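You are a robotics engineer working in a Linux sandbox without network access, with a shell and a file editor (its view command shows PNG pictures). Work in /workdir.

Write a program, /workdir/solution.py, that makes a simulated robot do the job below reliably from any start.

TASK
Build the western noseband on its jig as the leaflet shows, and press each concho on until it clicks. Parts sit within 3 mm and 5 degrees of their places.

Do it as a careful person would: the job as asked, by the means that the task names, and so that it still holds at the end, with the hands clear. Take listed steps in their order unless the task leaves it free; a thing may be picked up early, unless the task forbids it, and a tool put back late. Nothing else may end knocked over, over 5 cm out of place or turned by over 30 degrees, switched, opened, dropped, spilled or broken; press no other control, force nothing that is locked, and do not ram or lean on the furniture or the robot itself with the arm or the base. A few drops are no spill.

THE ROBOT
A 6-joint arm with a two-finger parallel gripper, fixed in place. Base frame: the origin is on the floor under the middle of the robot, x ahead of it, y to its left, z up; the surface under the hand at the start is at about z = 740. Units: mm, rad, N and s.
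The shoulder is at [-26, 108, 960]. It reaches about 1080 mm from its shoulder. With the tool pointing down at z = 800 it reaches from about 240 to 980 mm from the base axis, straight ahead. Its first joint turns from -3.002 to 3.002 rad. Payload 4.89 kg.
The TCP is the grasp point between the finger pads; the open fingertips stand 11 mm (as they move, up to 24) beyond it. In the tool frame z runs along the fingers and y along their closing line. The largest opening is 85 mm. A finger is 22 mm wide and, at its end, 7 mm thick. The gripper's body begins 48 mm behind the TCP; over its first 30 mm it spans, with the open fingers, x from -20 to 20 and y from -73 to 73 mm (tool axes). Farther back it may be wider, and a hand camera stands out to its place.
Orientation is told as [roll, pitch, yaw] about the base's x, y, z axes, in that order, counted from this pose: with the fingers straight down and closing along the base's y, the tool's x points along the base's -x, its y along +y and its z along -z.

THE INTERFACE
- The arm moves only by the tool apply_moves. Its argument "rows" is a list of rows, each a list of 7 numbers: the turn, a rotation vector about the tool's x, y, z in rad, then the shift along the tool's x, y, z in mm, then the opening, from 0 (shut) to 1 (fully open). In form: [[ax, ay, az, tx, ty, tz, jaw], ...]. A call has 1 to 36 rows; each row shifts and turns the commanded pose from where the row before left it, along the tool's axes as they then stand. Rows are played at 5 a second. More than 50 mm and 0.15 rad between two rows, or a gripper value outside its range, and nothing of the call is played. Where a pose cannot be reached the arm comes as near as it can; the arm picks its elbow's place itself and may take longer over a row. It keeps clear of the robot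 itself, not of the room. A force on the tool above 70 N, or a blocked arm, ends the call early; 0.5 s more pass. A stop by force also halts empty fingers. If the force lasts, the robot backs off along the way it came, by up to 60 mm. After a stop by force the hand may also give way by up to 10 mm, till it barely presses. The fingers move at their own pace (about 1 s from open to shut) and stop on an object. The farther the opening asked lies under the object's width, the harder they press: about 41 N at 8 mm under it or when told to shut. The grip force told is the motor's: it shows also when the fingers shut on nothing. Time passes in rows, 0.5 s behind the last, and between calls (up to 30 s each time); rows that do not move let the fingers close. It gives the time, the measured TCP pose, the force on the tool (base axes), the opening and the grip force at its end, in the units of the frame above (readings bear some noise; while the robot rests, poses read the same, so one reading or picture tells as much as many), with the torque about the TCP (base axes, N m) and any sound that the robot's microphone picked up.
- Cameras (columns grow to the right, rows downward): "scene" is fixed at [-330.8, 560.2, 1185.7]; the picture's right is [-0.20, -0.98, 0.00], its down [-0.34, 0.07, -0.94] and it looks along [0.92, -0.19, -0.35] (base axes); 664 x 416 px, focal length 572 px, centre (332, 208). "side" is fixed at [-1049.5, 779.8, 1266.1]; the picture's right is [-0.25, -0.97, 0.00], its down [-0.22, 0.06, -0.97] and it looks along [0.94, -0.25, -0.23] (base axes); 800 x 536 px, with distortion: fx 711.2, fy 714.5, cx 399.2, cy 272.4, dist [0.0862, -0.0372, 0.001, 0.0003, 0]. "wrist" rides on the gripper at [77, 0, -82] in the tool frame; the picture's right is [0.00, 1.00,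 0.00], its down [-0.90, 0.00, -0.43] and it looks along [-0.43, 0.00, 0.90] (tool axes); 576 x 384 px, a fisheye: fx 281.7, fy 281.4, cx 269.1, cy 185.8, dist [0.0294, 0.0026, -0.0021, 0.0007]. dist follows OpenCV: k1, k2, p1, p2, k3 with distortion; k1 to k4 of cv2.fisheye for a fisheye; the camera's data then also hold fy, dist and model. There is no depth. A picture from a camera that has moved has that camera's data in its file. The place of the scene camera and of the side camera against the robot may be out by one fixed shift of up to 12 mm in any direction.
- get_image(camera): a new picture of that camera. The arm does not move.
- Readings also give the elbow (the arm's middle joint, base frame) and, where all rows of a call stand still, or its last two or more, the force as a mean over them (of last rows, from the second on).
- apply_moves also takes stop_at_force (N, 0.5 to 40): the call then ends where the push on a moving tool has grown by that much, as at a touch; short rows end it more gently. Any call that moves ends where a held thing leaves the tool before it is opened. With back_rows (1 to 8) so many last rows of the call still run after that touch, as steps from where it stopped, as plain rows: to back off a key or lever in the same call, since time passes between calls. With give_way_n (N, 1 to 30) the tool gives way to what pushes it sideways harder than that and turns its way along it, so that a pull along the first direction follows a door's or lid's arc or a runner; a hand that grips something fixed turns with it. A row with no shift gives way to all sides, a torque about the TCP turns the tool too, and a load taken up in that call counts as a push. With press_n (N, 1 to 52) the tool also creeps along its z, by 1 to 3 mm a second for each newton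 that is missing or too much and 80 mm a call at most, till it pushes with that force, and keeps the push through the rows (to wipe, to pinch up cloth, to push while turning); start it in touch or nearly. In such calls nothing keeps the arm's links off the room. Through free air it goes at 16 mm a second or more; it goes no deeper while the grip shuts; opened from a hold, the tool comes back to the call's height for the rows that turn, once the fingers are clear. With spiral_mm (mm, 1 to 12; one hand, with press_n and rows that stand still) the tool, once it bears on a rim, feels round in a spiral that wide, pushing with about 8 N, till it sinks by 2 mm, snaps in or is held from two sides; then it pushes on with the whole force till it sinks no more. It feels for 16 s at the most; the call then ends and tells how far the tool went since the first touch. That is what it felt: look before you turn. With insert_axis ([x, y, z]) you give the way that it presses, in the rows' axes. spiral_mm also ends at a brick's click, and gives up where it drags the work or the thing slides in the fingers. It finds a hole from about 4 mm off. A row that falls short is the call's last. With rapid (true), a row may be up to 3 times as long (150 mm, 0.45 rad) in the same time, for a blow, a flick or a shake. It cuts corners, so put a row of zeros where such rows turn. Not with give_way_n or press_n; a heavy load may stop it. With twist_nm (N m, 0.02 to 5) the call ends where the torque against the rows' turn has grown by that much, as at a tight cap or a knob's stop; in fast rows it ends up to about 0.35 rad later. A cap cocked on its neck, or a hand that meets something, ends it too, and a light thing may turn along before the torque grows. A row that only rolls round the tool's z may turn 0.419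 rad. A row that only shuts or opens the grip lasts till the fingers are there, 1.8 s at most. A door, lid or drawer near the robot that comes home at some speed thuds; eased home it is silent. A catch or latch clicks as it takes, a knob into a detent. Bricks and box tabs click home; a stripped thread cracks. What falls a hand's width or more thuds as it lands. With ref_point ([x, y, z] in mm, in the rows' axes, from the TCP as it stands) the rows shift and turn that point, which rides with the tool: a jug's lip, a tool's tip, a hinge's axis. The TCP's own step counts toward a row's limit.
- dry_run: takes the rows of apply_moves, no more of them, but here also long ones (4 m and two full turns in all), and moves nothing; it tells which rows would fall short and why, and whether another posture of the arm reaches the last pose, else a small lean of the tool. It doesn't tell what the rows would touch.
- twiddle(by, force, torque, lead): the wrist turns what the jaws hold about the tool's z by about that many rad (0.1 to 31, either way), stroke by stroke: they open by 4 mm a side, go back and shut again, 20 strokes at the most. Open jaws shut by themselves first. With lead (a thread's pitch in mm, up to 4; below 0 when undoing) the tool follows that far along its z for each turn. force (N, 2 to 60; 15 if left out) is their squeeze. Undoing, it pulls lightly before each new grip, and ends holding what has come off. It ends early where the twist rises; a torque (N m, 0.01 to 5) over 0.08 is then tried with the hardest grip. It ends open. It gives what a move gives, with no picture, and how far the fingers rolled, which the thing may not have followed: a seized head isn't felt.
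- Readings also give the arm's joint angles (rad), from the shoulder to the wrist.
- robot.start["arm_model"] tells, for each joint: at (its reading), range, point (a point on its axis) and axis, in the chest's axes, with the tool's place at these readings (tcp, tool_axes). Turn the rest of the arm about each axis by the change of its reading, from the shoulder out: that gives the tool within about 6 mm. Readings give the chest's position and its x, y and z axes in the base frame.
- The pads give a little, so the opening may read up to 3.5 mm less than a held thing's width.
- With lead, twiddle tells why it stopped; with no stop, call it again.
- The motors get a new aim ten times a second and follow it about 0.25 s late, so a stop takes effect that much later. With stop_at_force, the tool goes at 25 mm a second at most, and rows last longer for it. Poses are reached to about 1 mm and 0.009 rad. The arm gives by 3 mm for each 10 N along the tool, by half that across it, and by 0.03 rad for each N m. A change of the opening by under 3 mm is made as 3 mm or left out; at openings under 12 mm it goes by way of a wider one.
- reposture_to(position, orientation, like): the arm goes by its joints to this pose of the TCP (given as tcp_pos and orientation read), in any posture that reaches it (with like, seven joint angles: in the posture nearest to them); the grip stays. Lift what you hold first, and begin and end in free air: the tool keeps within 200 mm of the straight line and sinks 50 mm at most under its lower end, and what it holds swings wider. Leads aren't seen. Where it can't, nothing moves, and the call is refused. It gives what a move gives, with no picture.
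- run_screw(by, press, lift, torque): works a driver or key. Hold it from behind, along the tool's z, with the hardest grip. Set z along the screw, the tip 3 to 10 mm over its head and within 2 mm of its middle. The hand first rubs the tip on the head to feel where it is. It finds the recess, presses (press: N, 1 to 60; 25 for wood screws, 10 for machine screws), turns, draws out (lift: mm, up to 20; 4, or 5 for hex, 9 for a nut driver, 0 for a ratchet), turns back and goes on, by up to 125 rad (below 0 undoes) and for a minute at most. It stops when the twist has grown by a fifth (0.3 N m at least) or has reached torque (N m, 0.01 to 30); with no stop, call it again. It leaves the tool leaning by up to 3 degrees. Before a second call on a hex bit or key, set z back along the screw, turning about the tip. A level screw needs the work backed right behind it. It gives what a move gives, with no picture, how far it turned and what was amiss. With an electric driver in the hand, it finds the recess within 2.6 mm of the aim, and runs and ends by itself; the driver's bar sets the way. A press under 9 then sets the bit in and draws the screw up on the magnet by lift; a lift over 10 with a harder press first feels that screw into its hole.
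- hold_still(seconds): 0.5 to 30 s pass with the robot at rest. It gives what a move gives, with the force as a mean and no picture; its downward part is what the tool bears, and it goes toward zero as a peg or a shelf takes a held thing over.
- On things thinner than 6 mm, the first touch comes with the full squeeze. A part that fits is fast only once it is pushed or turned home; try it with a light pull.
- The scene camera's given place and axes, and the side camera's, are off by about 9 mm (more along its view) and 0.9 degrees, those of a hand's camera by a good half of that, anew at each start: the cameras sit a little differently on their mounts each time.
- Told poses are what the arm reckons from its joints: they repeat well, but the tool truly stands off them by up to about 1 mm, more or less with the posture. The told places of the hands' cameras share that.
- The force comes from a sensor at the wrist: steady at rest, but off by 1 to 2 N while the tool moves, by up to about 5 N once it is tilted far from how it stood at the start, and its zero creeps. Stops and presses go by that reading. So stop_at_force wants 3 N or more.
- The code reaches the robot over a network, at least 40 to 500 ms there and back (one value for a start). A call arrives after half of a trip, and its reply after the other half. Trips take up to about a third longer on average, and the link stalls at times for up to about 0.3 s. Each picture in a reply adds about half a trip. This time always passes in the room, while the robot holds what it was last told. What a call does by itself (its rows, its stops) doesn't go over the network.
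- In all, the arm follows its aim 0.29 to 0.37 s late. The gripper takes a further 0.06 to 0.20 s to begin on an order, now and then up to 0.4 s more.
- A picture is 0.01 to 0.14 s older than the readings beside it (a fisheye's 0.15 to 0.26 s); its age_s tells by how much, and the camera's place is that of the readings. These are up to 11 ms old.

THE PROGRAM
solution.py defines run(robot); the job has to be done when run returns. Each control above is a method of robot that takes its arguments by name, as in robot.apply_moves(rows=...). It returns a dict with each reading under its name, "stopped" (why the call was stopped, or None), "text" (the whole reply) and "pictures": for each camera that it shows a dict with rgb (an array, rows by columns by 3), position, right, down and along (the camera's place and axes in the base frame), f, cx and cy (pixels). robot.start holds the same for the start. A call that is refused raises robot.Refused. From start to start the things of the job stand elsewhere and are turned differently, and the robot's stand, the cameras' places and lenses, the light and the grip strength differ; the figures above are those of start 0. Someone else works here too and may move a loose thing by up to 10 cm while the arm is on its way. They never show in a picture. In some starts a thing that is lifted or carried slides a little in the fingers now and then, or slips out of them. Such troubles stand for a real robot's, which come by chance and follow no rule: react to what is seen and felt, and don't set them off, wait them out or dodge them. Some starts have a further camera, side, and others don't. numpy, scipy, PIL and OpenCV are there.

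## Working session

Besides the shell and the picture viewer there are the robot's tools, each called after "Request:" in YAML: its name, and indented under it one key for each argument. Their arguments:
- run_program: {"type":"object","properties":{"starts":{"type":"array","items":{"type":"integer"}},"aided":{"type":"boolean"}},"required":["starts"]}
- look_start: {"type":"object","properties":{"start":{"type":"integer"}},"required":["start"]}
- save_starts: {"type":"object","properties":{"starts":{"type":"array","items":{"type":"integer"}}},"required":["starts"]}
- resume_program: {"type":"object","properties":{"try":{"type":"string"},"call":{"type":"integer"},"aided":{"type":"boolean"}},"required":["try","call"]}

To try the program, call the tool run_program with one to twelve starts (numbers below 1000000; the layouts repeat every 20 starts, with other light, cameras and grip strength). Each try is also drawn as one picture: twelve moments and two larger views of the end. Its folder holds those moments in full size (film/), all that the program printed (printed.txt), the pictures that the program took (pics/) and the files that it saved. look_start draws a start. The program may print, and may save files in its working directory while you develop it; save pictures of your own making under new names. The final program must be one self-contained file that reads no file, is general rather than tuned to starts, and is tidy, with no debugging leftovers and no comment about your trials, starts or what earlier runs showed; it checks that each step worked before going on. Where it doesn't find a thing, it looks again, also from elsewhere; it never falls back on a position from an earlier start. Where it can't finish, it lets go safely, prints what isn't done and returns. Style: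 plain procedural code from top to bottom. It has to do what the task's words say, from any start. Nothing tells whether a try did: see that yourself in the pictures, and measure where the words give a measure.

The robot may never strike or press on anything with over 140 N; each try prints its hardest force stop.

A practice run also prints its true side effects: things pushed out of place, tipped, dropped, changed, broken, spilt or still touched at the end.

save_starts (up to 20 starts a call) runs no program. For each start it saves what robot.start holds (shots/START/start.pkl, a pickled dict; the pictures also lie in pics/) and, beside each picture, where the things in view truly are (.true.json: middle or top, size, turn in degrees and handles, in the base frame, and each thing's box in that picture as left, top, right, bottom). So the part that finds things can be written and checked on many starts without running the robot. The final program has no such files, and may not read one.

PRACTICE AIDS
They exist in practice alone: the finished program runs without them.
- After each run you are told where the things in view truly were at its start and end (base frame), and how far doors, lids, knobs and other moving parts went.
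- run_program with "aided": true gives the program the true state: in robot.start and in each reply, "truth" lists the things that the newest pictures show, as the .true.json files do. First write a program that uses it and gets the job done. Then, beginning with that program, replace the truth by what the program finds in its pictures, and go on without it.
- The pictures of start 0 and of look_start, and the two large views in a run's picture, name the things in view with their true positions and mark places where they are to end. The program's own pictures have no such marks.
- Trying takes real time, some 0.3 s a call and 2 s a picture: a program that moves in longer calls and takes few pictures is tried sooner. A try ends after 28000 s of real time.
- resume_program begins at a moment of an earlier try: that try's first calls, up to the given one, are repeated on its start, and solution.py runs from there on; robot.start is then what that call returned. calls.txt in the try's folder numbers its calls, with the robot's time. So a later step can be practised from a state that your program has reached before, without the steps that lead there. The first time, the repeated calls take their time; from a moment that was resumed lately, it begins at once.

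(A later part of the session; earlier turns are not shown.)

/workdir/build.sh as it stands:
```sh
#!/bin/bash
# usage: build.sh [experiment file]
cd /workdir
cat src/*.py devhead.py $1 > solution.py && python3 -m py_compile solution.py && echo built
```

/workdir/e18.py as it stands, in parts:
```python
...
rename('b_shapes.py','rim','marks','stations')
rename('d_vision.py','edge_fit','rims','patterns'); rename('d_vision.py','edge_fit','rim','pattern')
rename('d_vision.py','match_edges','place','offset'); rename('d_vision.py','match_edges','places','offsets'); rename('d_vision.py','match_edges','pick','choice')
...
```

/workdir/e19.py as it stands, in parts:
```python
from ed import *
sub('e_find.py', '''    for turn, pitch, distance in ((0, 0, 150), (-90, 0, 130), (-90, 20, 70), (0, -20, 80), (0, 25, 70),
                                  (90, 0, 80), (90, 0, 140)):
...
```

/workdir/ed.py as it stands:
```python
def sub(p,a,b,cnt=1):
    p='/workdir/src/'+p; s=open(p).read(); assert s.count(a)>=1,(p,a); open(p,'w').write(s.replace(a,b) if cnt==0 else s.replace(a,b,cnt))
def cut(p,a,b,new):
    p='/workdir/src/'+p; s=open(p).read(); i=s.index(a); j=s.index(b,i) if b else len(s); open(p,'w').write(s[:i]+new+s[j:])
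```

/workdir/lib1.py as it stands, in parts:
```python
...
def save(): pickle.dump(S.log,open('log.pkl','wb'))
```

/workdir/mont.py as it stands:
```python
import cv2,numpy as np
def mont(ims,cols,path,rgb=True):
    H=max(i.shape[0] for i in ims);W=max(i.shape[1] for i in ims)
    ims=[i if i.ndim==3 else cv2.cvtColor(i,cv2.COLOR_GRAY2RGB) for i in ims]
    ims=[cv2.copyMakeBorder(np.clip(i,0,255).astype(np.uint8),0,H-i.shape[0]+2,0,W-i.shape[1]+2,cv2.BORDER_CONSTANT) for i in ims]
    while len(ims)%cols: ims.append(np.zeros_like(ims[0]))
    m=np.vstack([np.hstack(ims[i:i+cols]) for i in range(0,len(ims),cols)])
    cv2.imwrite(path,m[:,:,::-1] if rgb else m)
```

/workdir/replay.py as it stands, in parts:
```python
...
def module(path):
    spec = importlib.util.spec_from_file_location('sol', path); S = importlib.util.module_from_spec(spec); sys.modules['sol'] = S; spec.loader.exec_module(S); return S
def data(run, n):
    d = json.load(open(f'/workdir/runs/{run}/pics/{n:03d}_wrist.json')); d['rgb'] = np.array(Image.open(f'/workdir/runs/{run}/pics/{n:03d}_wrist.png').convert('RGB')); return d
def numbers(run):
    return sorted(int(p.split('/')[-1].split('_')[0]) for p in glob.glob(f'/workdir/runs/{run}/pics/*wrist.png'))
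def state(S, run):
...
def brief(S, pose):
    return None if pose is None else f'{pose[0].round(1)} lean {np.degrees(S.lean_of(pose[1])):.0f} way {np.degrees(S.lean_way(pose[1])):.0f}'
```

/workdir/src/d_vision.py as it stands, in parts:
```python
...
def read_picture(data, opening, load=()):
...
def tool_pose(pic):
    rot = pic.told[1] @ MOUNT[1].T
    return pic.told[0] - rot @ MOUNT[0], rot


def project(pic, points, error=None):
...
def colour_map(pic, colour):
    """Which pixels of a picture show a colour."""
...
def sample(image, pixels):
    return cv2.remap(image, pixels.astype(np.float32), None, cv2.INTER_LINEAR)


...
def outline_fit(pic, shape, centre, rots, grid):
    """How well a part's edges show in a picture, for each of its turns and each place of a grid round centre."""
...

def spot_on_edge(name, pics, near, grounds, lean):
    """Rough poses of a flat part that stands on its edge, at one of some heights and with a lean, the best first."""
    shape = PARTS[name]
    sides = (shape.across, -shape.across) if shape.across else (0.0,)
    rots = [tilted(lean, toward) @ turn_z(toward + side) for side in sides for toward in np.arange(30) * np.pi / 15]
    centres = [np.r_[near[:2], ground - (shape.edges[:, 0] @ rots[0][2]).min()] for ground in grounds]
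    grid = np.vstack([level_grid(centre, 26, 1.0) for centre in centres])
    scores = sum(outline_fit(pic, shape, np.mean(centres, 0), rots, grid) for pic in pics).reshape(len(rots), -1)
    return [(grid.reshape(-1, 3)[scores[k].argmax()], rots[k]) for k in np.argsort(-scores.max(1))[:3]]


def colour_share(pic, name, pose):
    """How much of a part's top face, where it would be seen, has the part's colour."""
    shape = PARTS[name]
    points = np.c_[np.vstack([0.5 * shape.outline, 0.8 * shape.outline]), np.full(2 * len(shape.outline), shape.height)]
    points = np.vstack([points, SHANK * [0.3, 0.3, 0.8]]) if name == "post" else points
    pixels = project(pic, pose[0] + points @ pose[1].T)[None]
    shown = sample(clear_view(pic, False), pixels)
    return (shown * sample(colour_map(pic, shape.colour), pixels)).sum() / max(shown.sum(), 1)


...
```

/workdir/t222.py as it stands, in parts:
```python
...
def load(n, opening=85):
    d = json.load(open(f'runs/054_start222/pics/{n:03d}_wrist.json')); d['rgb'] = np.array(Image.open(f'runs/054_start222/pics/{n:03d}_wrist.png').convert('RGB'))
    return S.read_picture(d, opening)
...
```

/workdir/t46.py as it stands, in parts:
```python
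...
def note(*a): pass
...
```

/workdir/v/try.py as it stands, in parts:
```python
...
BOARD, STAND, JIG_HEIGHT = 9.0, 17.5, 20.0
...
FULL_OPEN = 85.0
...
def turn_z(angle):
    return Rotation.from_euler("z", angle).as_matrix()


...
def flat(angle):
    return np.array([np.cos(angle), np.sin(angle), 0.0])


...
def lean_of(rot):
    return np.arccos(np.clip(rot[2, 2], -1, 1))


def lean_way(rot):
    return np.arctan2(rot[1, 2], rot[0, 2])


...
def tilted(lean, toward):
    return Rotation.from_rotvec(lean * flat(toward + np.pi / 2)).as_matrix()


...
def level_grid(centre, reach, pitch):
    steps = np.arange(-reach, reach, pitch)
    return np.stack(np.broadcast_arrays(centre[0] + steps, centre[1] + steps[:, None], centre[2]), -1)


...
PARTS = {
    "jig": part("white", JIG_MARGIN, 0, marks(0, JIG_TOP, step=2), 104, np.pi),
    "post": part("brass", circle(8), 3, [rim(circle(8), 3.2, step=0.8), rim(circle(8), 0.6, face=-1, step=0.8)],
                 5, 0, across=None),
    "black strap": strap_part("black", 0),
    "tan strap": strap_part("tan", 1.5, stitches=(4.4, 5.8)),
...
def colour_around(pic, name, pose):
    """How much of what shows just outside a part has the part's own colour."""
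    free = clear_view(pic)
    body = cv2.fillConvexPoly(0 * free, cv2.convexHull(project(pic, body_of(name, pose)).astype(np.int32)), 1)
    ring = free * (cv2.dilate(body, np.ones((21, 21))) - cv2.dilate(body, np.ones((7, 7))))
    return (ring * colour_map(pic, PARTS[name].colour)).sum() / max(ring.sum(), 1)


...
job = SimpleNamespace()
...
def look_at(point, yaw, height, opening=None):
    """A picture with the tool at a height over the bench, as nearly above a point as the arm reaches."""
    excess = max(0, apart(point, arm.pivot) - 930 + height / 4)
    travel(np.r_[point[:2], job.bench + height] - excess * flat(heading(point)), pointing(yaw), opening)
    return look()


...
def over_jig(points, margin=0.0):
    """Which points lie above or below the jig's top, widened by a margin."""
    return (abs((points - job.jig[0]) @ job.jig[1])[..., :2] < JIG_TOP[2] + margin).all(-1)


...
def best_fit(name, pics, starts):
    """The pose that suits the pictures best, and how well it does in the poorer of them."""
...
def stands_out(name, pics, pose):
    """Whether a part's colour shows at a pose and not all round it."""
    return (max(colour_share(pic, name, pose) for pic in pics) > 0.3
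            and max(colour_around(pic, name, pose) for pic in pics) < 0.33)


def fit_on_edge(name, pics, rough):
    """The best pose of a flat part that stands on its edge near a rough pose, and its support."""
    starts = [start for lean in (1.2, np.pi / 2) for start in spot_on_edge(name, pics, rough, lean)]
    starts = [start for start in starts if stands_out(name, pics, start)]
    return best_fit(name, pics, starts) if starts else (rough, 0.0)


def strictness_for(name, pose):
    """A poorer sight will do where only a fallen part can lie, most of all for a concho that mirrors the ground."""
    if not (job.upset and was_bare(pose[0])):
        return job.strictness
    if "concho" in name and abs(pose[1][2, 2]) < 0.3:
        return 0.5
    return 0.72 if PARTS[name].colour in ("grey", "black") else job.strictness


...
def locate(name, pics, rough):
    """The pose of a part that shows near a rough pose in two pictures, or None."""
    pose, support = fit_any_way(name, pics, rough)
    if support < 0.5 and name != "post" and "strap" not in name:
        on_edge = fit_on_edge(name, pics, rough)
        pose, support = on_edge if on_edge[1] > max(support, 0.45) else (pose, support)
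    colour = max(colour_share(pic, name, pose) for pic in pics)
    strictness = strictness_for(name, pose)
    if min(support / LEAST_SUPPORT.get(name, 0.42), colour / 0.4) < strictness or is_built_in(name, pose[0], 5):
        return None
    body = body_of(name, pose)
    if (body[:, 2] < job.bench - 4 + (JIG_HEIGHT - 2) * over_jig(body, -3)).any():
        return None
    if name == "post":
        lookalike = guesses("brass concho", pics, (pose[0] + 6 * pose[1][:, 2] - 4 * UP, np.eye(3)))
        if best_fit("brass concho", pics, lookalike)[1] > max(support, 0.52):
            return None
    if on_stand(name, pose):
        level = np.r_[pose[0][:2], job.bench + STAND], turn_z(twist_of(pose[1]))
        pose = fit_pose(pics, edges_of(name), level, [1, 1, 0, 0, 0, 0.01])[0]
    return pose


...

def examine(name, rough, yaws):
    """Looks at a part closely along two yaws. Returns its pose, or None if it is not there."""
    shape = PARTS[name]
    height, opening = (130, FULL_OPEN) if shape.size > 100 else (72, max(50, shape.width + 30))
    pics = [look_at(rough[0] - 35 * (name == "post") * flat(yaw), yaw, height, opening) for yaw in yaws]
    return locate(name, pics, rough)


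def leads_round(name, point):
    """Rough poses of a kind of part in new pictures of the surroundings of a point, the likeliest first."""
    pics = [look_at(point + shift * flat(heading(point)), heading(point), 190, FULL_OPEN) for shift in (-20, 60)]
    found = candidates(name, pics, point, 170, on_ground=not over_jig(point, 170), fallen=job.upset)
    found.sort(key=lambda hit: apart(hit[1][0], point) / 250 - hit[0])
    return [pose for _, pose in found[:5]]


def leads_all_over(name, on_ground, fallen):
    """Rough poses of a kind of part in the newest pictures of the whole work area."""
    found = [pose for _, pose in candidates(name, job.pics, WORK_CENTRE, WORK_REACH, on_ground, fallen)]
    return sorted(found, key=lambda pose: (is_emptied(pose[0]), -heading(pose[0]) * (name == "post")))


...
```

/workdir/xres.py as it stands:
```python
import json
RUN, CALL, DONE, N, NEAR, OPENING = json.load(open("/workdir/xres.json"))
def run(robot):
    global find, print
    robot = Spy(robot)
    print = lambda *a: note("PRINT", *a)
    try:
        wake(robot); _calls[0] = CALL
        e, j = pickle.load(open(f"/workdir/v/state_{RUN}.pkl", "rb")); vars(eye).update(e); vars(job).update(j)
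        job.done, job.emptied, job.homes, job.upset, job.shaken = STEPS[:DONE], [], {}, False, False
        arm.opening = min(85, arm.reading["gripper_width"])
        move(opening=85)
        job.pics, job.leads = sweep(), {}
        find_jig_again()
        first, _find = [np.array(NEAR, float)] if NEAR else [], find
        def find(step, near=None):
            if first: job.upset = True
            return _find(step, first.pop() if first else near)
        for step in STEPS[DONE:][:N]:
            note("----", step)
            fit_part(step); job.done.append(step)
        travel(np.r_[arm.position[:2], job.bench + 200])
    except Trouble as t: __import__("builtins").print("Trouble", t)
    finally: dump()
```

```bash
cd /workdir && python3 - <<'E'
from ed import *
cut('d_vision.py', 'def spot_on_edge', 'def colour_share', '''def spot_on_edge(name, pics, near, grounds, lean):
    """Rough poses of a flat part that stands on its edge, at one of some heights and with a lean, the best first."""
    shape = PARTS[name]
    sides = (shape.across, -shape.across) if shape.across else (0.0,)
    rots = [tilted(lean, toward) @ turn_z(toward + side) for side in sides for toward in np.arange(30) * np.pi / 15]
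    centres = [np.r_[near[:2], ground - (shape.edges[:, 0] @ rots[0][2]).min()] for ground in grounds]
    grid = np.vstack([level_grid(centre, 26, 1.0) for centre in centres])
    own = np.mean([sample(cv2.blur(colour_map(pic, shape.colour), (25, 25)), project(pic, grid)) for pic in pics], 0)
    scores = sum(outline_fit(pic, shape, np.mean(centres, 0), rots, grid) for pic in pics) * (own > 0.25)
    scores = scores.reshape(len(rots), -1)
    return [(grid.reshape(-1, 3)[scores[k].argmax()], rots[k]) for k in np.argsort(-scores.max(1))[:4]]


''')
cut('e_find.py', 'def fit_on_edge', 'def strictness_for', '''def fit_on_edge(name, pics, near):
    """The best pose of a flat part that stands on its edge near a place, and its support."""
    grounds = job.bench + np.array([0, BOARD, JIG_HEIGHT + 3][:2 + over_jig(near, 10)])
    starts = [start for lean in (1.25, np.pi / 2) for start in spot_on_edge(name, pics, near, grounds, lean)
              if stands_out(name, pics, start)]
    return best_fit(name, pics, starts) if starts else (None, 0.0)


''')
sub('e_find.py', '''    if support < 0.5 and name != "post" and "strap" not in name:
        on_edge = fit_on_edge(name, pics, rough)
        pose, support = on_edge if on_edge[1] > max(support, 0.45) else (pose, support)
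''', '')
cut('e_find.py', 'def examine', 'def leads_round', '''def examine(name, rough, yaws):
    """Looks at a part closely along two yaws. Returns its pose, or None if it is not there.

    A flat part that may have fallen is also sought on its edge. That is believed only if it shows so from all round.
    """
    shape = PARTS[name]
    height, opening = (130, FULL_OPEN) if shape.size > 100 else (72, max(50, shape.width + 30))
    pics = [look_at(rough[0] - 35 * (name == "post") * flat(yaw), yaw, height, opening) for yaw in yaws]
    pose = locate(name, pics, rough)
    if pose or not job.upset or name == "post" or "strap" in name:
        return pose
    pose, support = fit_on_edge(name, pics, rough[0])
    note("on edge?", pose and (pose[0], round(np.degrees(lean_of(pose[1])))), support)
    if support > 0.3:
        pics = [look_at(pose[0], lean_way(pose[1]) + turn, 80, opening) for turn in np.radians([45, 135, 225, 315])]
        pose, support = fit_on_edge(name, pics, pose[0])
        note("on edge!", pose and (pose[0], round(np.degrees(lean_of(pose[1])))), support)
    return pose if support > 0.4 else None


''')
E
./final.sh v/try.py; cat > tconf5.py <<'E'
from replay import *
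import cv2
from multiprocessing import Pool
S = module('v/try.py'); cv2.setNumThreads(1)
def one(a):
    base, two, four, opening, at, name, tag = a
    state(S, base)
    pics = [S.read_picture(data(*n), opening) for n in two]
    near = np.r_[at if at is not None else S.tool_pose(pics[1])[0][:2], 757.6]
    pose, sup = S.fit_on_edge(name, pics, near)
    out = f'{tag} {name} {brief(S, pose)} sup {sup:.2f}'
    if sup > 0.3 and four:
        pose, sup = S.fit_on_edge(name, [S.read_picture(data(*n), opening) for n in four], pose[0])
        out += f'  => {brief(S, pose)} sup {sup:.2f}' + ' ACCEPT' * int(sup > 0.4)
    return out
jobs = []
R = '060_start243'; ns = [(R, n) for n in numbers(R)[-56:]]
ats = ((837.6, 138.7), (978.5, 230.8), (896, 300), (887, 204), (755, 138), (433, 545), (560, 643))
for a in (584, 622, 631, 720, 792):
    jobs.append(('057_start243', [('057_start243', a), ('057_start243', a + 2)], ns[0:8:2], 54.4, None, 'silver concho', f'old{a}'))
jobs.append(('057_start243', [('059_start243', 792), ('059_start243', 794)], ns[0:8:2], 54.4, None, 'silver concho', f'old59'))
for k in range(8):
    jobs.append(('057_start243', [ns[k], ns[(k + 2) % 8]], ns[0:8:2], 54.4, np.add(ats[0], (-6, 7)), 'silver concho', f'true{k}'))
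for a in (729, 754): jobs.append(('057_start243', [('059_start243', a), ('059_start243', a + 2)], ns[8:16:2], 54.4, ats[1], 'silver concho', f'false{a}'))
for i in range(1, 7):
    for k in (1, 2):
        jobs.append(('057_start243', [ns[8 * i + k], ns[8 * i + k + 2]], ns[8 * i:8 * i + 8:2], 54.4, ats[i], ('silver concho', 'dee clip')[k - 1], f'stand{i}'))
R = '061_start239'; ns = [(R, n) for n in numbers(R)[-40:]]
for a in (318, 345, 386):
    jobs.append(('057_start239', [('057_start239', a), ('057_start239', a + 2)], ns[0:4], 74.3, None, 'diamond', f'old{a}'))
for k in range(10):
    for name in (['diamond'] if k < 2 else ['silver concho', 'natural rosette']):
        jobs.append(('057_start239', ns[4 * k:4 * k + 2], ns[4 * k:4 * k + 4], 74.3 if k < 2 else 54.4, None, name, f'B{k}'))
with Pool(2) as pool: print('\n'.join(pool.map(one, jobs, 1)))
E
time python3 tconf5.py
```

```text
final built
old584 silver concho [864.3 121.9 753.2] lean 88 way 11 sup 0.31  => [837.6 138.8 761.5] lean 86 way -29 sup 0.46 ACCEPT
old622 silver concho [842.8 135.5 760.9] lean 67 way -15 sup 0.37  => [837.2 139.1 762.6] lean 93 way -30 sup 0.50 ACCEPT
old631 silver concho [847.3 136.4 752.5] lean 71 way -21 sup 0.44  => [837.3 139.2 762.5] lean 93 way -31 sup 0.49 ACCEPT
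old720 silver concho [843.3 136.1 761.3] lean 89 way -32 sup 0.41  => [837.2 139.1 762.6] lean 93 way -30 sup 0.50 ACCEPT
old792 silver concho [842.8 134.9 761.7] lean 88 way -35 sup 0.38  => [837.2 139.2 762.5] lean 93 way -30 sup 0.49 ACCEPT
old59 silver concho [842.9 135.9 761.5] lean 89 way -33 sup 0.39  => [837.2 139.1 762.6] lean 93 way -30 sup 0.50 ACCEPT
true0 silver concho [837.2 139.4 762.4] lean 93 way -31 sup 0.55  => [837.2 139.1 762.6] lean 93 way -30 sup 0.50 ACCEPT
true1 silver concho [838.7 143.4 759. ] lean 71 way 7 sup 0.31  => [837.3 139.2 762.5] lean 93 way -30 sup 0.50 ACCEPT
true2 silver concho [842.4 138.3 761. ] lean 70 way -36 sup 0.41  => [837.2 139.1 762.6] lean 93 way -30 sup 0.50 ACCEPT
true3 silver concho [838.  138.7 760.2] lean 77 way -47 sup 0.30  => [837.2 139.1 762.6] lean 93 way -30 sup 0.50 ACCEPT
true4 silver concho [837.2 138.9 762.4] lean 91 way -29 sup 0.51  => [837.2 139.1 762.6] lean 93 way -30 sup 0.50 ACCEPT
true5 silver concho [840.  140.2 760.1] lean 72 way 137 sup 0.37  => [837.3 139.2 762.5] lean 93 way -30 sup 0.49 ACCEPT
true6 silver concho [839.4 137.9 760.7] lean 76 way 154 sup 0.50  => [837.2 139.1 762.6] lean 93 way -30 sup 0.50 ACCEPT
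true7 silver concho [842.6 137.5 763. ] lean 80 way 141 sup 0.24
false729 silver concho [981.  231.8 751.2] lean 64 way -48 sup 0.50  => [1004.7  232.3  750.3] lean 74 way -136 sup 0.08
false754 silver concho [980.3 232.4 751.6] lean 69 way -46 sup 0.41  => [1004.8  232.3  750.5] lean 74 way -136 sup 0.07
stand1 silver concho [1001.3  243.7  762.6] lean 91 way -105 sup 0.18
stand1 dee clip [986.3 212.3 762.5] lean 77 way 15 sup 0.00
stand2 silver concho None sup 0.00
stand2 dee clip [892.1 319.  762. ] lean 75 way -48 sup 0.21
stand3 silver concho [893.7 220.8 760.1] lean 72 way -108 sup 0.15
stand3 dee clip [894.2 205.4 763.1] lean 72 way 62 sup 0.11
stand4 silver concho [751.9 150.2 751.9] lean 75 way -71 sup 0.23
stand4 dee clip None sup 0.00
stand5 silver concho [443.5 552.4 749.3] lean 71 way -136 sup 0.20
stand5 dee clip None sup 0.00
stand6 silver concho None sup 0.00
stand6 dee clip None sup 0.00
old318 diamond [818.8 201.9 771.8] lean 89 way -120 sup 0.78  => [818.9 202.  771.6] lean 90 way -120 sup 0.49 ACCEPT
old345 diamond [819.2 201.6 771.6] lean 90 way -119 sup 0.76  => [818.9 202.  771.6] lean 90 way -120 sup 0.48 ACCEPT
old386 diamond [819.  202.1 771.3] lean 89 way -120 sup 0.71  => [818.9 202.  771.6] lean 90 way -120 sup 0.48 ACCEPT
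B0 diamond [819.  201.9 771.8] lean 90 way -120 sup 0.54  => [818.9 202.  771.6] lean 90 way -120 sup 0.48 ACCEPT
B1 diamond [819.2 201.8 771.7] lean 90 way -120 sup 0.75  => [819.2 201.8 771.7] lean 90 way -120 sup 0.37
B2 silver concho None sup 0.00
B2 natural rosette None sup 0.00
B3 silver concho None sup 0.00
B3 natural rosette [497.3 492.6 780.6] lean 62 way 32 sup 0.36  => None sup 0.00
B4 silver concho None sup 0.00
B4 natural rosette [564.3 410.2 768.5] lean 73 way 40 sup 0.50  => [557.2 420.  767.1] lean 72 way 37 sup 0.20
B5 silver concho None sup 0.00
B5 natural rosette None sup 0.00
B6 silver concho None sup 0.00
B6 natural rosette [508.7 496.8 766.9] lean 71 way 39 sup 0.45  => [521.3 480.2 759.8] lean 71 way 35 sup 0.11
B7 silver concho None sup 0.00
B7 natural rosette [658.7 336.2 767.5] lean 67 way 59 sup 0.19
B8 silver concho [294.5 599.6 761. ] lean 71 way 62 sup 0.31  => None sup 0.00
B8 natural rosette None sup 0.00
B9 silver concho [750.8 250.9 760.9] lean 86 way -141 sup 0.20
B9 natural rosette None sup 0.00
real	2m8.400s
user	4m5.594s
sys	0m6.214s
```

```bash
cd /workdir && echo '["057_start243", 621, 17, 1, [900, 230, 800], 85]' > xres.json && ./build.sh xres.py
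```

```text
built
```

Request:
resume_program:
  try: "057_start243"
  call: 621

```text
start 243: the program ran to its end; ended at 1728 s after 233 calls; force stops 0; side effects: none; picture: runs/062_start243/film.png
truly, at the start (base frame, mm): noseband jig middle [668.0, 351.0, 750.0], turned -115.0 degrees; rivet post middle [322.0, 500.0, 750.0], turned -70.0 degrees; rivet post middle [367.0, 443.0, 745.0], turned -72.0 degrees; rivet post middle [272.0, 605.0, 759.0], turned -113.0 degrees; rivet post middle [470.0, 468.0, 759.0], turned 143.0 degrees; rivet post middle [412.0, 496.0, 759.0], turned -80.0 degrees; black backing strap middle [518.0, 695.0, 760.0], turned -45.0 degrees; tan stitched strap middle [950.0, 264.0, 760.0], turned -45.0 degrees; turquoise diamond middle [889.0, 203.0, 759.0], turned -45.0 degrees; black rosette middle [392.0, 699.0, 759.0], turned -45.0 degrees; black rosette middle [820.0, 272.0, 759.0], turned -45.0 degrees; red rosette middle [458.0, 634.0, 759.0], turned -45.0 degrees; red rosette middle [958.0, 134.0, 759.0], turned -45.0 degrees; natural rosette middle [523.0, 569.0, 759.0], turned -45.0 degrees; dee clip middle [366.0, 616.0, 761.0], turned -45.0 degrees; dee clip middle [443.0, 538.0, 761.0], turned -45.0 degrees
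truly, at the end (base frame, mm): noseband jig middle [668.0, 351.0, 750.0], turned -115.0 degrees; black backing strap middle [668.0, 351.0, 762.0], turned -115.0 degrees; tan stitched strap middle [669.0, 351.0, 765.0], turned -115.0 degrees; turquoise diamond middle [669.0, 351.0, 768.0], turned -116.0 degrees; black rosette middle [643.0, 297.0, 768.0], turned -54.0 degrees; black rosette middle [694.0, 405.0, 768.0], turned -16.0 degrees; red rosette middle [643.0, 297.0, 771.0], turned -54.0 degrees; red rosette middle [694.0, 406.0, 771.0], turned 26.0 degrees; natural rosette middle [669.0, 351.0, 771.0], turned -35.0 degrees; dee clip middle [614.0, 235.0, 770.0], turned -115.0 degrees; dee clip middle [722.0, 465.0, 770.0], turned 65.0 degrees; brass concho middle [767.0, 213.0, 760.0], turned -45.0 degrees; sun concho middle [694.0, 405.0, 777.0], turned 5.0 degrees; star concho middle [668.0, 351.0, 777.0], turned 29.0 degrees; sun concho middle [643.0, 297.0, 777.0], turned -114.0 degrees; brass concho middle [818.0, 74.0, 760.0], turned -45.0 degrees
```

```bash
cd /workdir && cat runs/062_start243/notes.txt | cut -c1-200; echo '["057_start239", 282, 7, 1, null, 85]' > xres.json
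```

```text
[646] jig again [669.06 351.2  760.13] -114.96 [0.86 0.85]
[646] ---- Step(name='silver concho', along=60, height=12)
[650] candidates silver concho [(1.13, 978, 217), (0.93, 948, 134), (0.91, 888, 88), (0.85, 884, 204), (0.74, 817, 270), (0.67, 898, 299), (0.63, 880, 399), (0.6, 835, 147), (0.51, 896, 385)]
[654] examine silver concho (array([979.39, 219.98, 754.62]), np.float64(1.0), np.float64(0.0)) 0.20 0.94
[654] on edge? (array([980.82, 232.59, 751.18]), 69) 0.39
[663] on edge! None 0.00
[667] examine silver concho (array([887.15, 203.93, 756.29]), np.float64(180.0), np.float64(180.0)) 0.35 1.00
[667] on edge? (array([888.3 , 219.43, 763.06]), 93) 0.19
[671] examine silver concho (array([956.9 , 133.72, 747.21]), np.float64(9.6), np.float64(0.0)) 0.26 0.77
[671] on edge? (array([953.79, 147.4 , 762.52]), 92) 0.18
[675] examine silver concho (array([898.24, 297.78, 757.72]), np.float64(-0.3), np.float64(0.0)) 0.16 0.83
[675] on edge? None 0.00
[679] examine silver concho (array([819.35, 275.36, 748.71]), np.float64(21.9), np.float64(0.0)) 0.23 0.91
[679] on edge? (array([824.84, 260.68, 763.75]), 92) 0.19
[679] candidates silver concho [(0.91, 479, 729), (0.91, 889, 314), (0.9, 747, 133), (0.9, 564, 640), (0.83, 877, 209), (0.79, 975, 223), (0.79, 395, 682), (0.75, 835, 141), (0.75, 806, 284)]
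[683] examine silver concho (array([484.78, 741.58, 746.29]), np.float64(31.9), np.float64(0.0)) 0.16 0.96
[683] on edge? None 0.00
[687] candidates silver concho [(1.27, 519, 573), (0.83, 395, 698), (0.68, 471, 731), (0.67, 552, 649), (0.59, 362, 625), (0.48, 455, 632), (0.33, 567, 663), (0.32, 485, 746)]
[691] examine silver concho (array([473.25, 734.87, 760.62]), np.float64(170.0), np.float64(180.0)) 0.15 1.00
[691] on edge? None 0.00
[695] examine silver concho (array([524.28, 571.46, 749.06]), np.float64(16.3), np.float64(0.0)) 0.22 0.91
[695] on edge? (array([534.86, 562.55, 760.48]), 92) 0.18
[699] examine silver concho (array([394.97, 701.08, 749.34]), np.float64(0.7), np.float64(0.0)) 0.24 0.93
[699] on edge? None 0.00
[703] examine silver concho (array([559.51, 649.75, 758.42]), np.float64(170.0), np.float64(180.0)) 0.15 1.00
[703] on edge? None 0.00
[707] examine silver concho (array([460.18, 637.09, 745.67]), np.float64(10.7), np.float64(0.0)) 0.24 0.76
[707] on edge? (array([462.88, 626.07, 760.81]), 84) 0.18
[711] examine silver concho (array([903.08, 304.02, 759.1 ]), np.float64(170.0), np.float64(180.0)) 0.16 1.00
[711] on edge? None 0.00
[715] examine silver concho (array([755.61, 137.88, 757.33]), np.float64(-180.0), np.float64(180.0)) 0.30 1.00
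[715] on edge? (array([755.36, 153.72, 763.06]), 91) 0.19
[719] examine silver concho (array([556.95, 649.33, 750.75]), np.float64(20.5), np.float64(0.0)) 0.16 1.00
[719] on edge? (array([572.63, 640.78, 761.23]), 89) 0.25
[723] examine silver concho (array([886.4 , 204.21, 757.06]), np.float64(180.0), np.float64(180.0)) 0.32 1.00
[723] on edge? (array([885.46, 220.47, 762.35]), 92) 0.19
[727] examine silver concho (array([978.68, 213.33, 758.52]), np.float64(96.7), np.float64(87.9)) 0.26 1.00
[735] clear spot [373.06 555.2  744.63] 58.95 True
[736]    ! [954.97 227.59 814.39] o[0.007, 0.005, -2.199] F[0.3, -0.6, 0.7] w36.3/0.1 ['out of reach, approached as far as the arm can: row 27 (row 27: joint 3 at its end (1 is at the shoulder); short
[738]    ! [957.37 225.99 803.69] o[0.007, 0.007, -2.2] F[0.2, -0.4, 1.1] w36.3/0.1 ['out of reach, approached as far as the arm can: row 1 (row 1: joint 3 at its end (1 is at the shoulder); short by 
[740]    ! [961.07 224.19 781.79] o[0.01, 0.011, -2.199] F[0.6, -0.4, 0.9] w36.3/0.1 ['out of reach, approached as far as the arm can: row 1 (row 1: joint 3 at its end (1 is at the shoulder); short by
[741]    ! [961.87 223.49 781.39] o[0.012, 0.012, -2.197] F[0.0, -0.5, 0.7] w36.3/0.1 ['out of reach, approached as far as the arm can: row 1 (row 1: joint 3 at its end (1 is at the shoulder); short b
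[742] gripped silver concho [961.87 223.49 781.39] o[0.012, 0.012, -2.197] F[0.1, -0.6, 1.0] w14.3/0.1 [980.56 215.33 778.28] None
[743] PRINT silver concho: the fingers missed the part
[743] MISHAP the fingers missed the part
[746] resync [-18.51   0.44   1.4 ] 130.37
[748] candidates silver concho [(1.15, 979, 216), (0.92, 949, 133), (0.85, 884, 203), (0.74, 817, 270), (0.67, 899, 298), (0.64, 898, 383), (0.63, 1121, 44), (0.63, 835, 146), (0.54, 890, 87)]
[752] examine silver concho (array([997.36, 226.32, 749.23]), np.float64(-0.1), np.float64(0.0)) 0.18 0.85
[752] on edge? (array([973.09, 231.39, 760.35]), 67) 0.22
[756] examine silver concho (array([957.97, 134.33, 745.71]), np.float64(37.0), np.float64(0.0)) 0.26 0.77
[756] on edge? (array([954.13, 147.58, 763.47]), 94) 0.19
[760] examine silver concho (array([886.87, 204.  , 756.62]), np.float64(170.0), np.float64(180.0)) 0.36 1.00
[760] on edge? (array([887.82, 219.34, 762.64]), 92) 0.19
[764] examine silver concho (array([898.24, 299.6 , 754.27]), np.float64(27.7), np.float64(0.0)) 0.16 0.96
[764] on edge? None 0.00
[768] examine silver concho (array([819.32, 275.4 , 748.92]), np.float64(23.5), np.float64(0.0)) 0.23 0.89
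[768] on edge? (array([823.84, 261.27, 761.21]), 93) 0.18
[772] examine silver concho (array([394.77, 701.54, 748.87]), np.float64(50.8), np.float64(0.0)) 0.23 0.97
[772] on edge? (array([397.77, 688.3 , 762.22]), 83) 0.11
[776] candidates silver concho [(1.32, 516, 571), (0.77, 392, 695), (0.67, 468, 729), (0.67, 549, 647), (0.65, 360, 624), (0.61, 434, 548), (0.52, 454, 630), (0.33, 483, 743), (0.33, 563, 662)]
[780] examine silver concho (array([394.99, 701.24, 749.13]), np.float64(31.4), np.float64(0.0)) 0.23 0.94
[780] on edge? (array([397.44, 686.36, 763.01]), 91) 0.15
[784] examine silver concho (array([524.39, 571.44, 749.41]), np.float64(0.3), np.float64(0.0)) 0.23 0.90
[784] on edge? (array([528.44, 559.07, 761.24]), 85) 0.19
[788] examine silver concho (array([361.18, 624.  , 756.86]), np.float64(103.6), np.float64(99.6)) 0.31 0.83
[788] on edge? (array([357.12, 620.56, 754.32]), 85) 0.25
[792] examine silver concho (array([474.37, 734.69, 758.85]), np.float64(160.0), np.float64(180.0)) 0.17 1.00
[792] on edge? None 0.00
[796] examine silver concho (array([459.01, 636.1 , 748.03]), np.float64(31.1), np.float64(0.0)) 0.24 0.70
[796] on edge? (array([462.29, 625.53, 761.37]), 83) 0.16
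[800] examine silver concho (array([834.01, 147.86, 763.76]), np.float64(180.0), np.float64(180.0)) 0.26 0.83
[800] on edge? (array([844.  , 135.11, 761.03]), 86) 0.42
[809] on edge! (array([837.34, 139.2 , 762.51]), 93) 0.50
[814] gripped silver concho [839.69 137.6  782.23] o[0.002, 0.002, 2.581] F[0.5, -0.6, 0.6] w24.9/24.6 [839.67 137.75 782.05] None
[819]    ! [385.69 543.5  767.23] o[-0.012, 1.187, -0.752] F[1.4, -0.6, 0.7] w24.9/24.9 ["stopped in row 10: the force on the tool changed by as much as was asked; the commanded pose now lies on the r
[819] felt 15.98 [1.4, -0.6, 0.7]
[819] stand [-0.04 -0.07  0.98] [1.4, -0.6, 0.7]
[826] examine silver concho (array([372.21, 556.24, 749.  ]), np.float64(3.3), np.float64(0.0)) 0.76 1.00
[831] gripped silver concho [372.4  556.56 772.38] o[0.002, 0.0, -0.203] F[0.2, -0.6, 6.5] w24.9/24.6 [372.21 556.24 772.66] None
[835] jig [-0.24  0.05  0.  ] -0.08 [0.89]
[835] in hand 0 [0.05 0.1  0.09] [ 0.01  0.15 -0.13] [0.73 0.73 0.74]
[838]    ! [644.57 296.97 797.78] o[0.002, -0.002, 1.4] F[1.5, 0.1, 2.2] w24.9/25.3 ["stopped in row 5: the force on the tool changed by as much as was asked; the commanded pose now lies on the row's 
[838] felt 7.19 [1.5, 0.1, 2.2]
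[838] down [-0.15 -0.64 -2.19]
[844] examine silver concho (array([644.36, 297.1 , 774.48]), np.float64(-114.4), np.float64(0.0)) 0.69 1.00
[844] seated? [-0.47  0.45  2.35] 0.61 0.00
[848]    ! [644.21 296.38 804.01] o[-0.002, 0.002, 0.476] F[0.3, -1.1, 3.7] w0.0/19.2 ['heard: snap', "stopped in row 7: the force on the tool changed by as much as was asked; the commanded pose now l
[848] press home 20 [ 0.46 -0.49  0.19] True
[853] examine silver concho (array([644.67, 296.85, 773.23]), np.float64(-114.5), np.float64(0.0)) 0.69 1.00
[853] seated? [-0.37  0.84  1.1 ] 0.45 0.00
```

Request:
resume_program:
  try: "057_start239"
  call: 282

```text
start 239: the program ran to its end; ended at 678 s after 93 calls; force stops 0; side effects: none; picture: runs/063_start239/film.png
truly, at the start (base frame, mm): noseband jig middle [605.0, 421.0, 750.0], turned -45.0 degrees; rivet post middle [308.0, 553.0, 759.0], turned -140.0 degrees; rivet post middle [248.0, 547.0, 759.0], turned 41.0 degrees; rivet post middle [179.0, 580.0, 750.0], turned -31.0 degrees; rivet post middle [313.0, 462.0, 759.0], turned -152.0 degrees; rivet post middle [349.0, 443.0, 759.0], turned 161.0 degrees; black backing strap middle [448.0, 695.0, 760.0], turned -45.0 degrees; tan stitched strap middle [881.0, 244.0, 760.0], turned -46.0 degrees; turquoise diamond middle [820.0, 184.0, 759.0], turned -46.0 degrees; black rosette middle [322.0, 699.0, 759.0], turned -45.0 degrees; black rosette middle [751.0, 254.0, 759.0], turned -46.0 degrees; red rosette middle [387.0, 634.0, 759.0], turned -45.0 degrees; red rosette middle [888.0, 113.0, 759.0], turned -46.0 degrees; natural rosette middle [452.0, 569.0, 759.0], turned -45.0 degrees; dee clip middle [295.0, 616.0, 761.0], turned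 -45.0 degrees; dee clip middle [373.0, 538.0, 761.0], turned -45.0 degrees
truly, at the end (base frame, mm): noseband jig middle [605.0, 421.0, 750.0], turned -45.0 degrees; rivet post middle [562.0, 464.0, 767.0], turned 5.0 degrees; rivet post middle [526.0, 500.0, 767.0], turned -53.0 degrees; rivet post middle [647.0, 378.0, 767.0], turned 180.0 degrees; rivet post middle [683.0, 341.0, 767.0], turned 133.0 degrees; black backing strap middle [604.0, 421.0, 762.0], turned -45.0 degrees; tan stitched strap middle [605.0, 420.0, 765.0], turned -45.0 degrees; turquoise diamond middle [605.0, 420.0, 768.0], turned -45.0 degrees; black rosette middle [322.0, 699.0, 759.0], turned -45.0 degrees; black rosette middle [763.0, 265.0, 757.0], turned -40.0 degrees; red rosette middle [387.0, 634.0, 759.0], turned -45.0 degrees; red rosette middle [888.0, 113.0, 759.0], turned -46.0 degrees; natural rosette middle [452.0, 569.0, 759.0], turned -45.0 degrees; dee clip middle [295.0, 616.0, 761.0], turned -45.0 degrees; dee clip middle [373.0, 538.0, 761.0], turned -45.0 degrees; brass concho middle [701.0, 195.0, 760.0], turned -46.0 degrees
```

```bash
cd /workdir && cat runs/063_start239/notes.txt | cut -c1-200
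```

```text
[307] jig again [605.21 419.98 760.17] -44.93 [0.93 0.93]
[307] ---- Step(name='diamond', along=0, height=6)
[307] candidates diamond [(0.45, 818, 200)]
[311] examine diamond (array([821.17, 200.25, 757.56]), np.float64(8.6), np.float64(0.0)) 0.12 0.50
[315] candidates diamond []
[332] candidates diamond [(0.46, 816, 200)]
[336] examine diamond (array([816.2 , 204.43, 758.54]), np.float64(8.6), np.float64(57.0)) 0.20 0.50
[336] on edge? (array([819.01, 201.92, 771.78]), 90) 0.73
[345] on edge! (array([819.02, 201.92, 771.53]), 90) 0.51
[352] examine diamond (array([804.7 , 186.01, 757.12]), np.float64(128.7), np.float64(16.6)) 0.68 1.00
[359] gripped diamond [796.32 186.51 774.42] o[0.061, -0.283, -0.22] F[-0.8, -1.7, 4.5] w44.4/31.4 [796.23 186.65 774.81] None
[363] jig [-0.2   0.45  0.  ] -0.09 [0.94]
[363] in hand 0 [1.55 0.   0.04] [ 0.03 -0.59 -1.59] [0.79 0.83 0.85]
[368]    ! [603.55 420.26 788.22] o[0.004, 0.007, -0.129] F[-0.2, -0.1, 1.0] w44.4/30.9 ["stopped in row 6: the force on the tool changed by as much as was asked; the commanded pose now lies on the ro
[368] felt 8.02 [-0.2, -0.1, 1.0]
[368] down [ 0.34 -0.08 -3.02]
[374] examine diamond (array([605.18, 419.68, 768.22]), np.float64(135.1), np.float64(0.0)) 0.76 1.00
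[374] seated? [ 0.24 -0.35  2.05] 0.09 0.00
```

```bash
cd /workdir && cp v/final_056.py solution.py; python3 - <<'E'
import glob,re
for f in sorted(glob.glob('runs/*/notes.txt')):
    if f.split('/')[1][:3] >= '058': continue
    L=open(f).read().split('\n')
    for i,l in enumerate(L):
        m=re.match(r'\[(\d+)\] examine (\w+ concho) \(array\(\[(.*?)\]\), (?:np.float64\()?([-\d.]+)\)?, (?:np.float64\()?([-\d.]+)\)?\) ([\d.]+) ([\d.]+)',l)
        if m and 55<float(m[5])<125:
            nxt=[x for x in L[i+1:i+6] if 'gripped' in x or 'examine' in x][:1]
            if nxt and 'gripped' in nxt[0]: print(f.split('/')[1], m[1], m[2], m[3], m[5], m[6], m[7], '|', re.search(r'w[\d.]+',nxt[0])[0])
E
```

```text
019_start0 626 brass concho 332.75, 525.4 , 759.17 90.2 0.56 0.70 | w20.0
028_start83 765 star concho 707.02, 349.94, 768.8  77.0 0.46 1.00 | w0.0
028_start83 1036 silver concho 372.38, 555.22, 762.98 92.8 0.53 0.79 | w24.8
028_start86 830 brass concho 444.45, 459.15, 751.03 94.9 0.59 0.82 | w19.7
028_start86 864 brass concho 443.87, 456.09, 752.87 88.0 0.46 0.71 | w20.1
043_start163 717 silver concho 727.65, 481.13, 763.84 103.5 0.46 0.67 | w29.2
043_start163 753 silver concho 728.4 , 481.  , 762.84 94.4 0.40 0.73 | w23.6
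045_start164 952 brass concho 327.  , 518.11, 759.67 99.3 0.55 0.60 | w20.0
045_start169 949 silver concho 492.3 , 419.55, 758.58 76.2 0.36 0.43 | w22.0
050_start196 737 brass concho 534.72, 456.85, 753.07 91.4 0.59 0.85 | w19.5
052_start209 605 brass concho 493.84, 427.38, 751.54 83.7 0.51 0.65 | w19.4
```

```bash
cd /workdir && python3 - <<'E'
import glob,re
for f in sorted(glob.glob('runs/*/notes.txt')):
    if f.split('/')[1][:3] >= '058': continue
    L=open(f).read().split('\n')
    for i,l in enumerate(L):
        m=re.match(r'\[(\d+)\] examine (\w+ concho) \(array\(\[(.*?)\]\), (?:np.float64\()?([-\d.]+)\)?, (?:np.float64\()?([-\d.]+)\)?\) ([\d.]+) ([\d.]+)',l)
        if m and 70<float(m[5])<110 and 0.24<float(m[6])<0.42:
            print(f.split('/')[1], m[1], m[2], m[3], m[5], m[6], m[7])
E
cat off.py; cat ds.py
```

```text
028_start83 793 star concho 680.98, 298.92, 764.27 85.2 0.33 1.00
030_start92 967 silver concho 267.52, 645.67, 762.9  94.5 0.38 0.76
030_start92 975 silver concho 331.91, 652.75, 753.62 103.4 0.37 0.98
030_start92 979 silver concho 247.94, 727.85, 754.42 87.2 0.32 0.98
030_start93 864 silver concho 590.78, 362.01, 772.19 88.8 0.33 0.54
030_start93 1024 silver concho 296.37, 548.37, 754.01 100.2 0.32 0.86
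043_start163 655 star concho 642.26, 665.5 , 757.06 93.7 0.31 0.93
043_start163 753 silver concho 728.4 , 481.  , 762.84 94.4 0.40 0.73
043_start163 1094 silver concho 355.46, 619.91, 756.84 86.2 0.35 0.88
043_start163 1098 silver concho 432.51, 540.72, 752.73 83.0 0.32 1.00
043_start163 1134 silver concho 632.07, 662.78, 754.95 77.2 0.29 0.92
045_start169 859 silver concho 401.24, 569.6 , 761.2  86.2 0.30 1.00
045_start169 883 silver concho 323.88, 658.92, 756.47 102.3 0.35 0.89
045_start169 949 silver concho 492.3 , 419.55, 758.58 76.2 0.36 0.43
import pickle,sys,time,glob
from mont import mont
exec(''.join(open(f).read() for f in sorted(glob.glob('/workdir/src/*.py'))))
np.set_printoptions(linewidth=200,suppress=True,precision=2)
def note(*a): print(*[f"{x:.2f}" if isinstance(x,(float,np.floating)) else x for x in a])
_a=np.radians(25.5)
eye.mount=(np.array([77,0,-82.]),np.array([[0,-np.cos(_a),-np.sin(_a)],[1,0,0],[0,-np.sin(_a),np.cos(_a)]]))
class Lazy(dict):
    def __missing__(s,n):
        c,r=s.raw[n]; c=dict(c); c['rgb']=cv2.imdecode(c['rgb'],1)
        p=read_picture(c,r['gripper_width']); p.name=n; p.raw=c['rgb']; p.r=r; s[n]=p; return p
def load(run):
    run=glob.glob(f'/workdir/runs/{run}*')[0] if not glob.glob(f'/workdir/runs/{run}') else f'/workdir/runs/{run}'
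    pics,e=pickle.load(open(run+'/log.pkl','rb')); vars(eye).update(e)
    P=Lazy(); P.raw={n:(c,r) for n,c,r in pics}; P.ids=[n for n,c,r in pics]
    return P
def loadlog(run):
    out=[]
    for n,c,r in pickle.load(open(f'/workdir/runs/{run}/log.pkl','rb')):
        p=read_picture(c,r['gripper_width']); p.name=n; p.raw=c['rgb']; p.r=r; out.append(p)
    return out
def overlay(pic,edges=None,pose=None,half=None,zoom=3,at=None):
    im=cv2.resize(pic.raw,None,fx=zoom,fy=zoom,interpolation=cv2.INTER_CUBIC)
    if edges is not None:
        px,n,sh=edges_in(pic,edges,pose); m=clear_view(pic)
        sh&=map_coordinates(m,px.T[::-1],order=0)>0
        for p in px[sh]:
            x,y=((p+.5)*zoom-.5).round().astype(int); im[y:y+1+(zoom>2),x:x+1+(zoom>2)]=(0,255,0)
    if half:
        if at is None: at=pose[0] if pose is not None else tool_pose(pic)[0]+24*tool_pose(pic)[1][:,2]
        c=((project(pic,np.array(at,float))+.5)*zoom).astype(int); h=int(half*zoom); im=cv2.copyMakeBorder(im,h,h,h,h,0)[max(c[1],0):c[1]+2*h,max(c[0],0):c[0]+2*h]
    im=im[::-1,::-1].copy(); cv2.putText(im,str(pic.name),(3,14),0,.5,(255,255,0),1)
    return im
COL=dict(bench=(60,120,70),wood=(170,140,90),natural=(255,150,200),tan=(200,80,0),red=(255,0,0),teal=(0,255,255),grey=(128,128,128),brass=(255,255,0),white=(255,255,255),black=(0,0,0))
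def labels(pic):
    colour_map(pic,'red'); m=pic.colours; im=np.zeros_like(pic.raw)
    for k,c in COL.items(): im[m[k]]=c
    v=clear_view(pic)==0; im[v]=(pic.raw[v]*.7+[0,0,70]).astype(np.uint8)
    return im[::-1,::-1]
from off import *
import re
def examines(run):
    out=[]; step=None
    for l in open(f'/workdir/runs/{run}/notes.txt'):
        l=l.replace('np.float64','').replace('array','')
        m=re.match(r'\[(\d+)\] examine ([a-z ]+) \(\(\[(.*?)\]\), \((.*?)\), \((.*?)\)\) (\S+) (\S+)',l)
        if m: out.append((int(m[1]),m[2],np.array([float(x) for x in m[3].split(',')]),float(m[4]),float(m[5]),float(m[6])))
    return out
def bench_of(run):
    return pickle.loads(list(pickle.load(open(f'/workdir/runs/{run}/states.pkl','rb')).values())[0])[1]['bench']
```

```bash
cd /workdir && cat > tconf6.py <<'E'
from replay import *
import cv2
from multiprocessing import Pool
S = module('v/try.py'); cv2.setNumThreads(1)
def one(a):
    run, call, name, at = a
    raw, e = pickle.load(open(f'runs/{run}/log.pkl', 'rb')); vars(S.eye).update(e)
    st = pickle.load(open(f'runs/{run}/states.pkl', 'rb')); j = pickle.loads(st[max(k for k in st if k <= call)])[1]
    S.job.bench, S.job.jig = j['bench'], j['jig']
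    two = [r for r in raw if r[0] <= call][-2:]
    pics = [S.read_picture(dict(c, rgb=cv2.imdecode(c['rgb'], 1)), r['gripper_width']) for _, c, r in two]
    near = np.r_[S.tool_pose(pics[1])[0][:2], 757.]
    pose, sup = S.fit_on_edge(name, pics, near)
    keep = S.stands_out; S.stands_out = lambda *a: True
    p2, s2 = S.fit_on_edge(name, pics, near); S.stands_out = keep
    crops = [cv2.resize(cv2.getRectSubPix(cv2.imdecode(c['rgb'], 1), (100, 100), tuple(S.project(p, np.array(at)).tolist())), None, fx=2, fy=2) for p, (_, c, r) in zip(pics, two)]
    return f'{run} {call} {name} old {at} new {brief(S, pose)} {sup:.2f} | unguarded {brief(S, p2)} {s2:.2f} around {np.array([S.colour_around(p, name, p2) for p in pics])}', np.vstack(crops)
jobs = [('019_start0', 626, 'brass concho', (333, 525, 759.)), ('028_start83', 1036, 'silver concho', (372, 555, 763.)), ('028_start86', 830, 'brass concho', (444, 459, 751.)),
        ('030_start93', 864, 'silver concho', (591, 362, 772.)), ('030_start93', 1024, 'silver concho', (296, 548, 754.)), ('030_start92', 967, 'silver concho', (267, 646, 763.)), ('045_start169', 949, 'silver concho', (492, 420, 759.)), ('050_start196', 737, 'brass concho', (535, 457, 753.))]
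with Pool(2) as pool: out = pool.map(one, jobs, 1)
print('\n'.join(o[0] for o in out)); Image.fromarray(np.hstack([o[1] for o in out])).save('v/views.png')
E
python3 tconf6.py
```

```text
multiprocessing.pool.RemoteTraceback: 
"""
Traceback (most recent call last):
  File "/workdir/tconf6.py", line 8, in one
    st = pickle.load(open(f'runs/{run}/states.pkl', 'rb')); j = pickle.loads(st[max(k for k in st if k <= call)])[1]
                                                                                ~~~^^^^^^^^^^^^^^^^^^^^^^^^^^^^
ValueError: max() iterable argument is empty
"""

The above exception was the direct cause of the following exception:

Traceback (most recent call last):
  File "/workdir/tconf6.py", line 20, in <module>
    with Pool(2) as pool: out = pool.map(one, jobs, 1)
                                ~~~~~~~~^^^^^^^^^^^^^^
ValueError: max() iterable argument is empty
```

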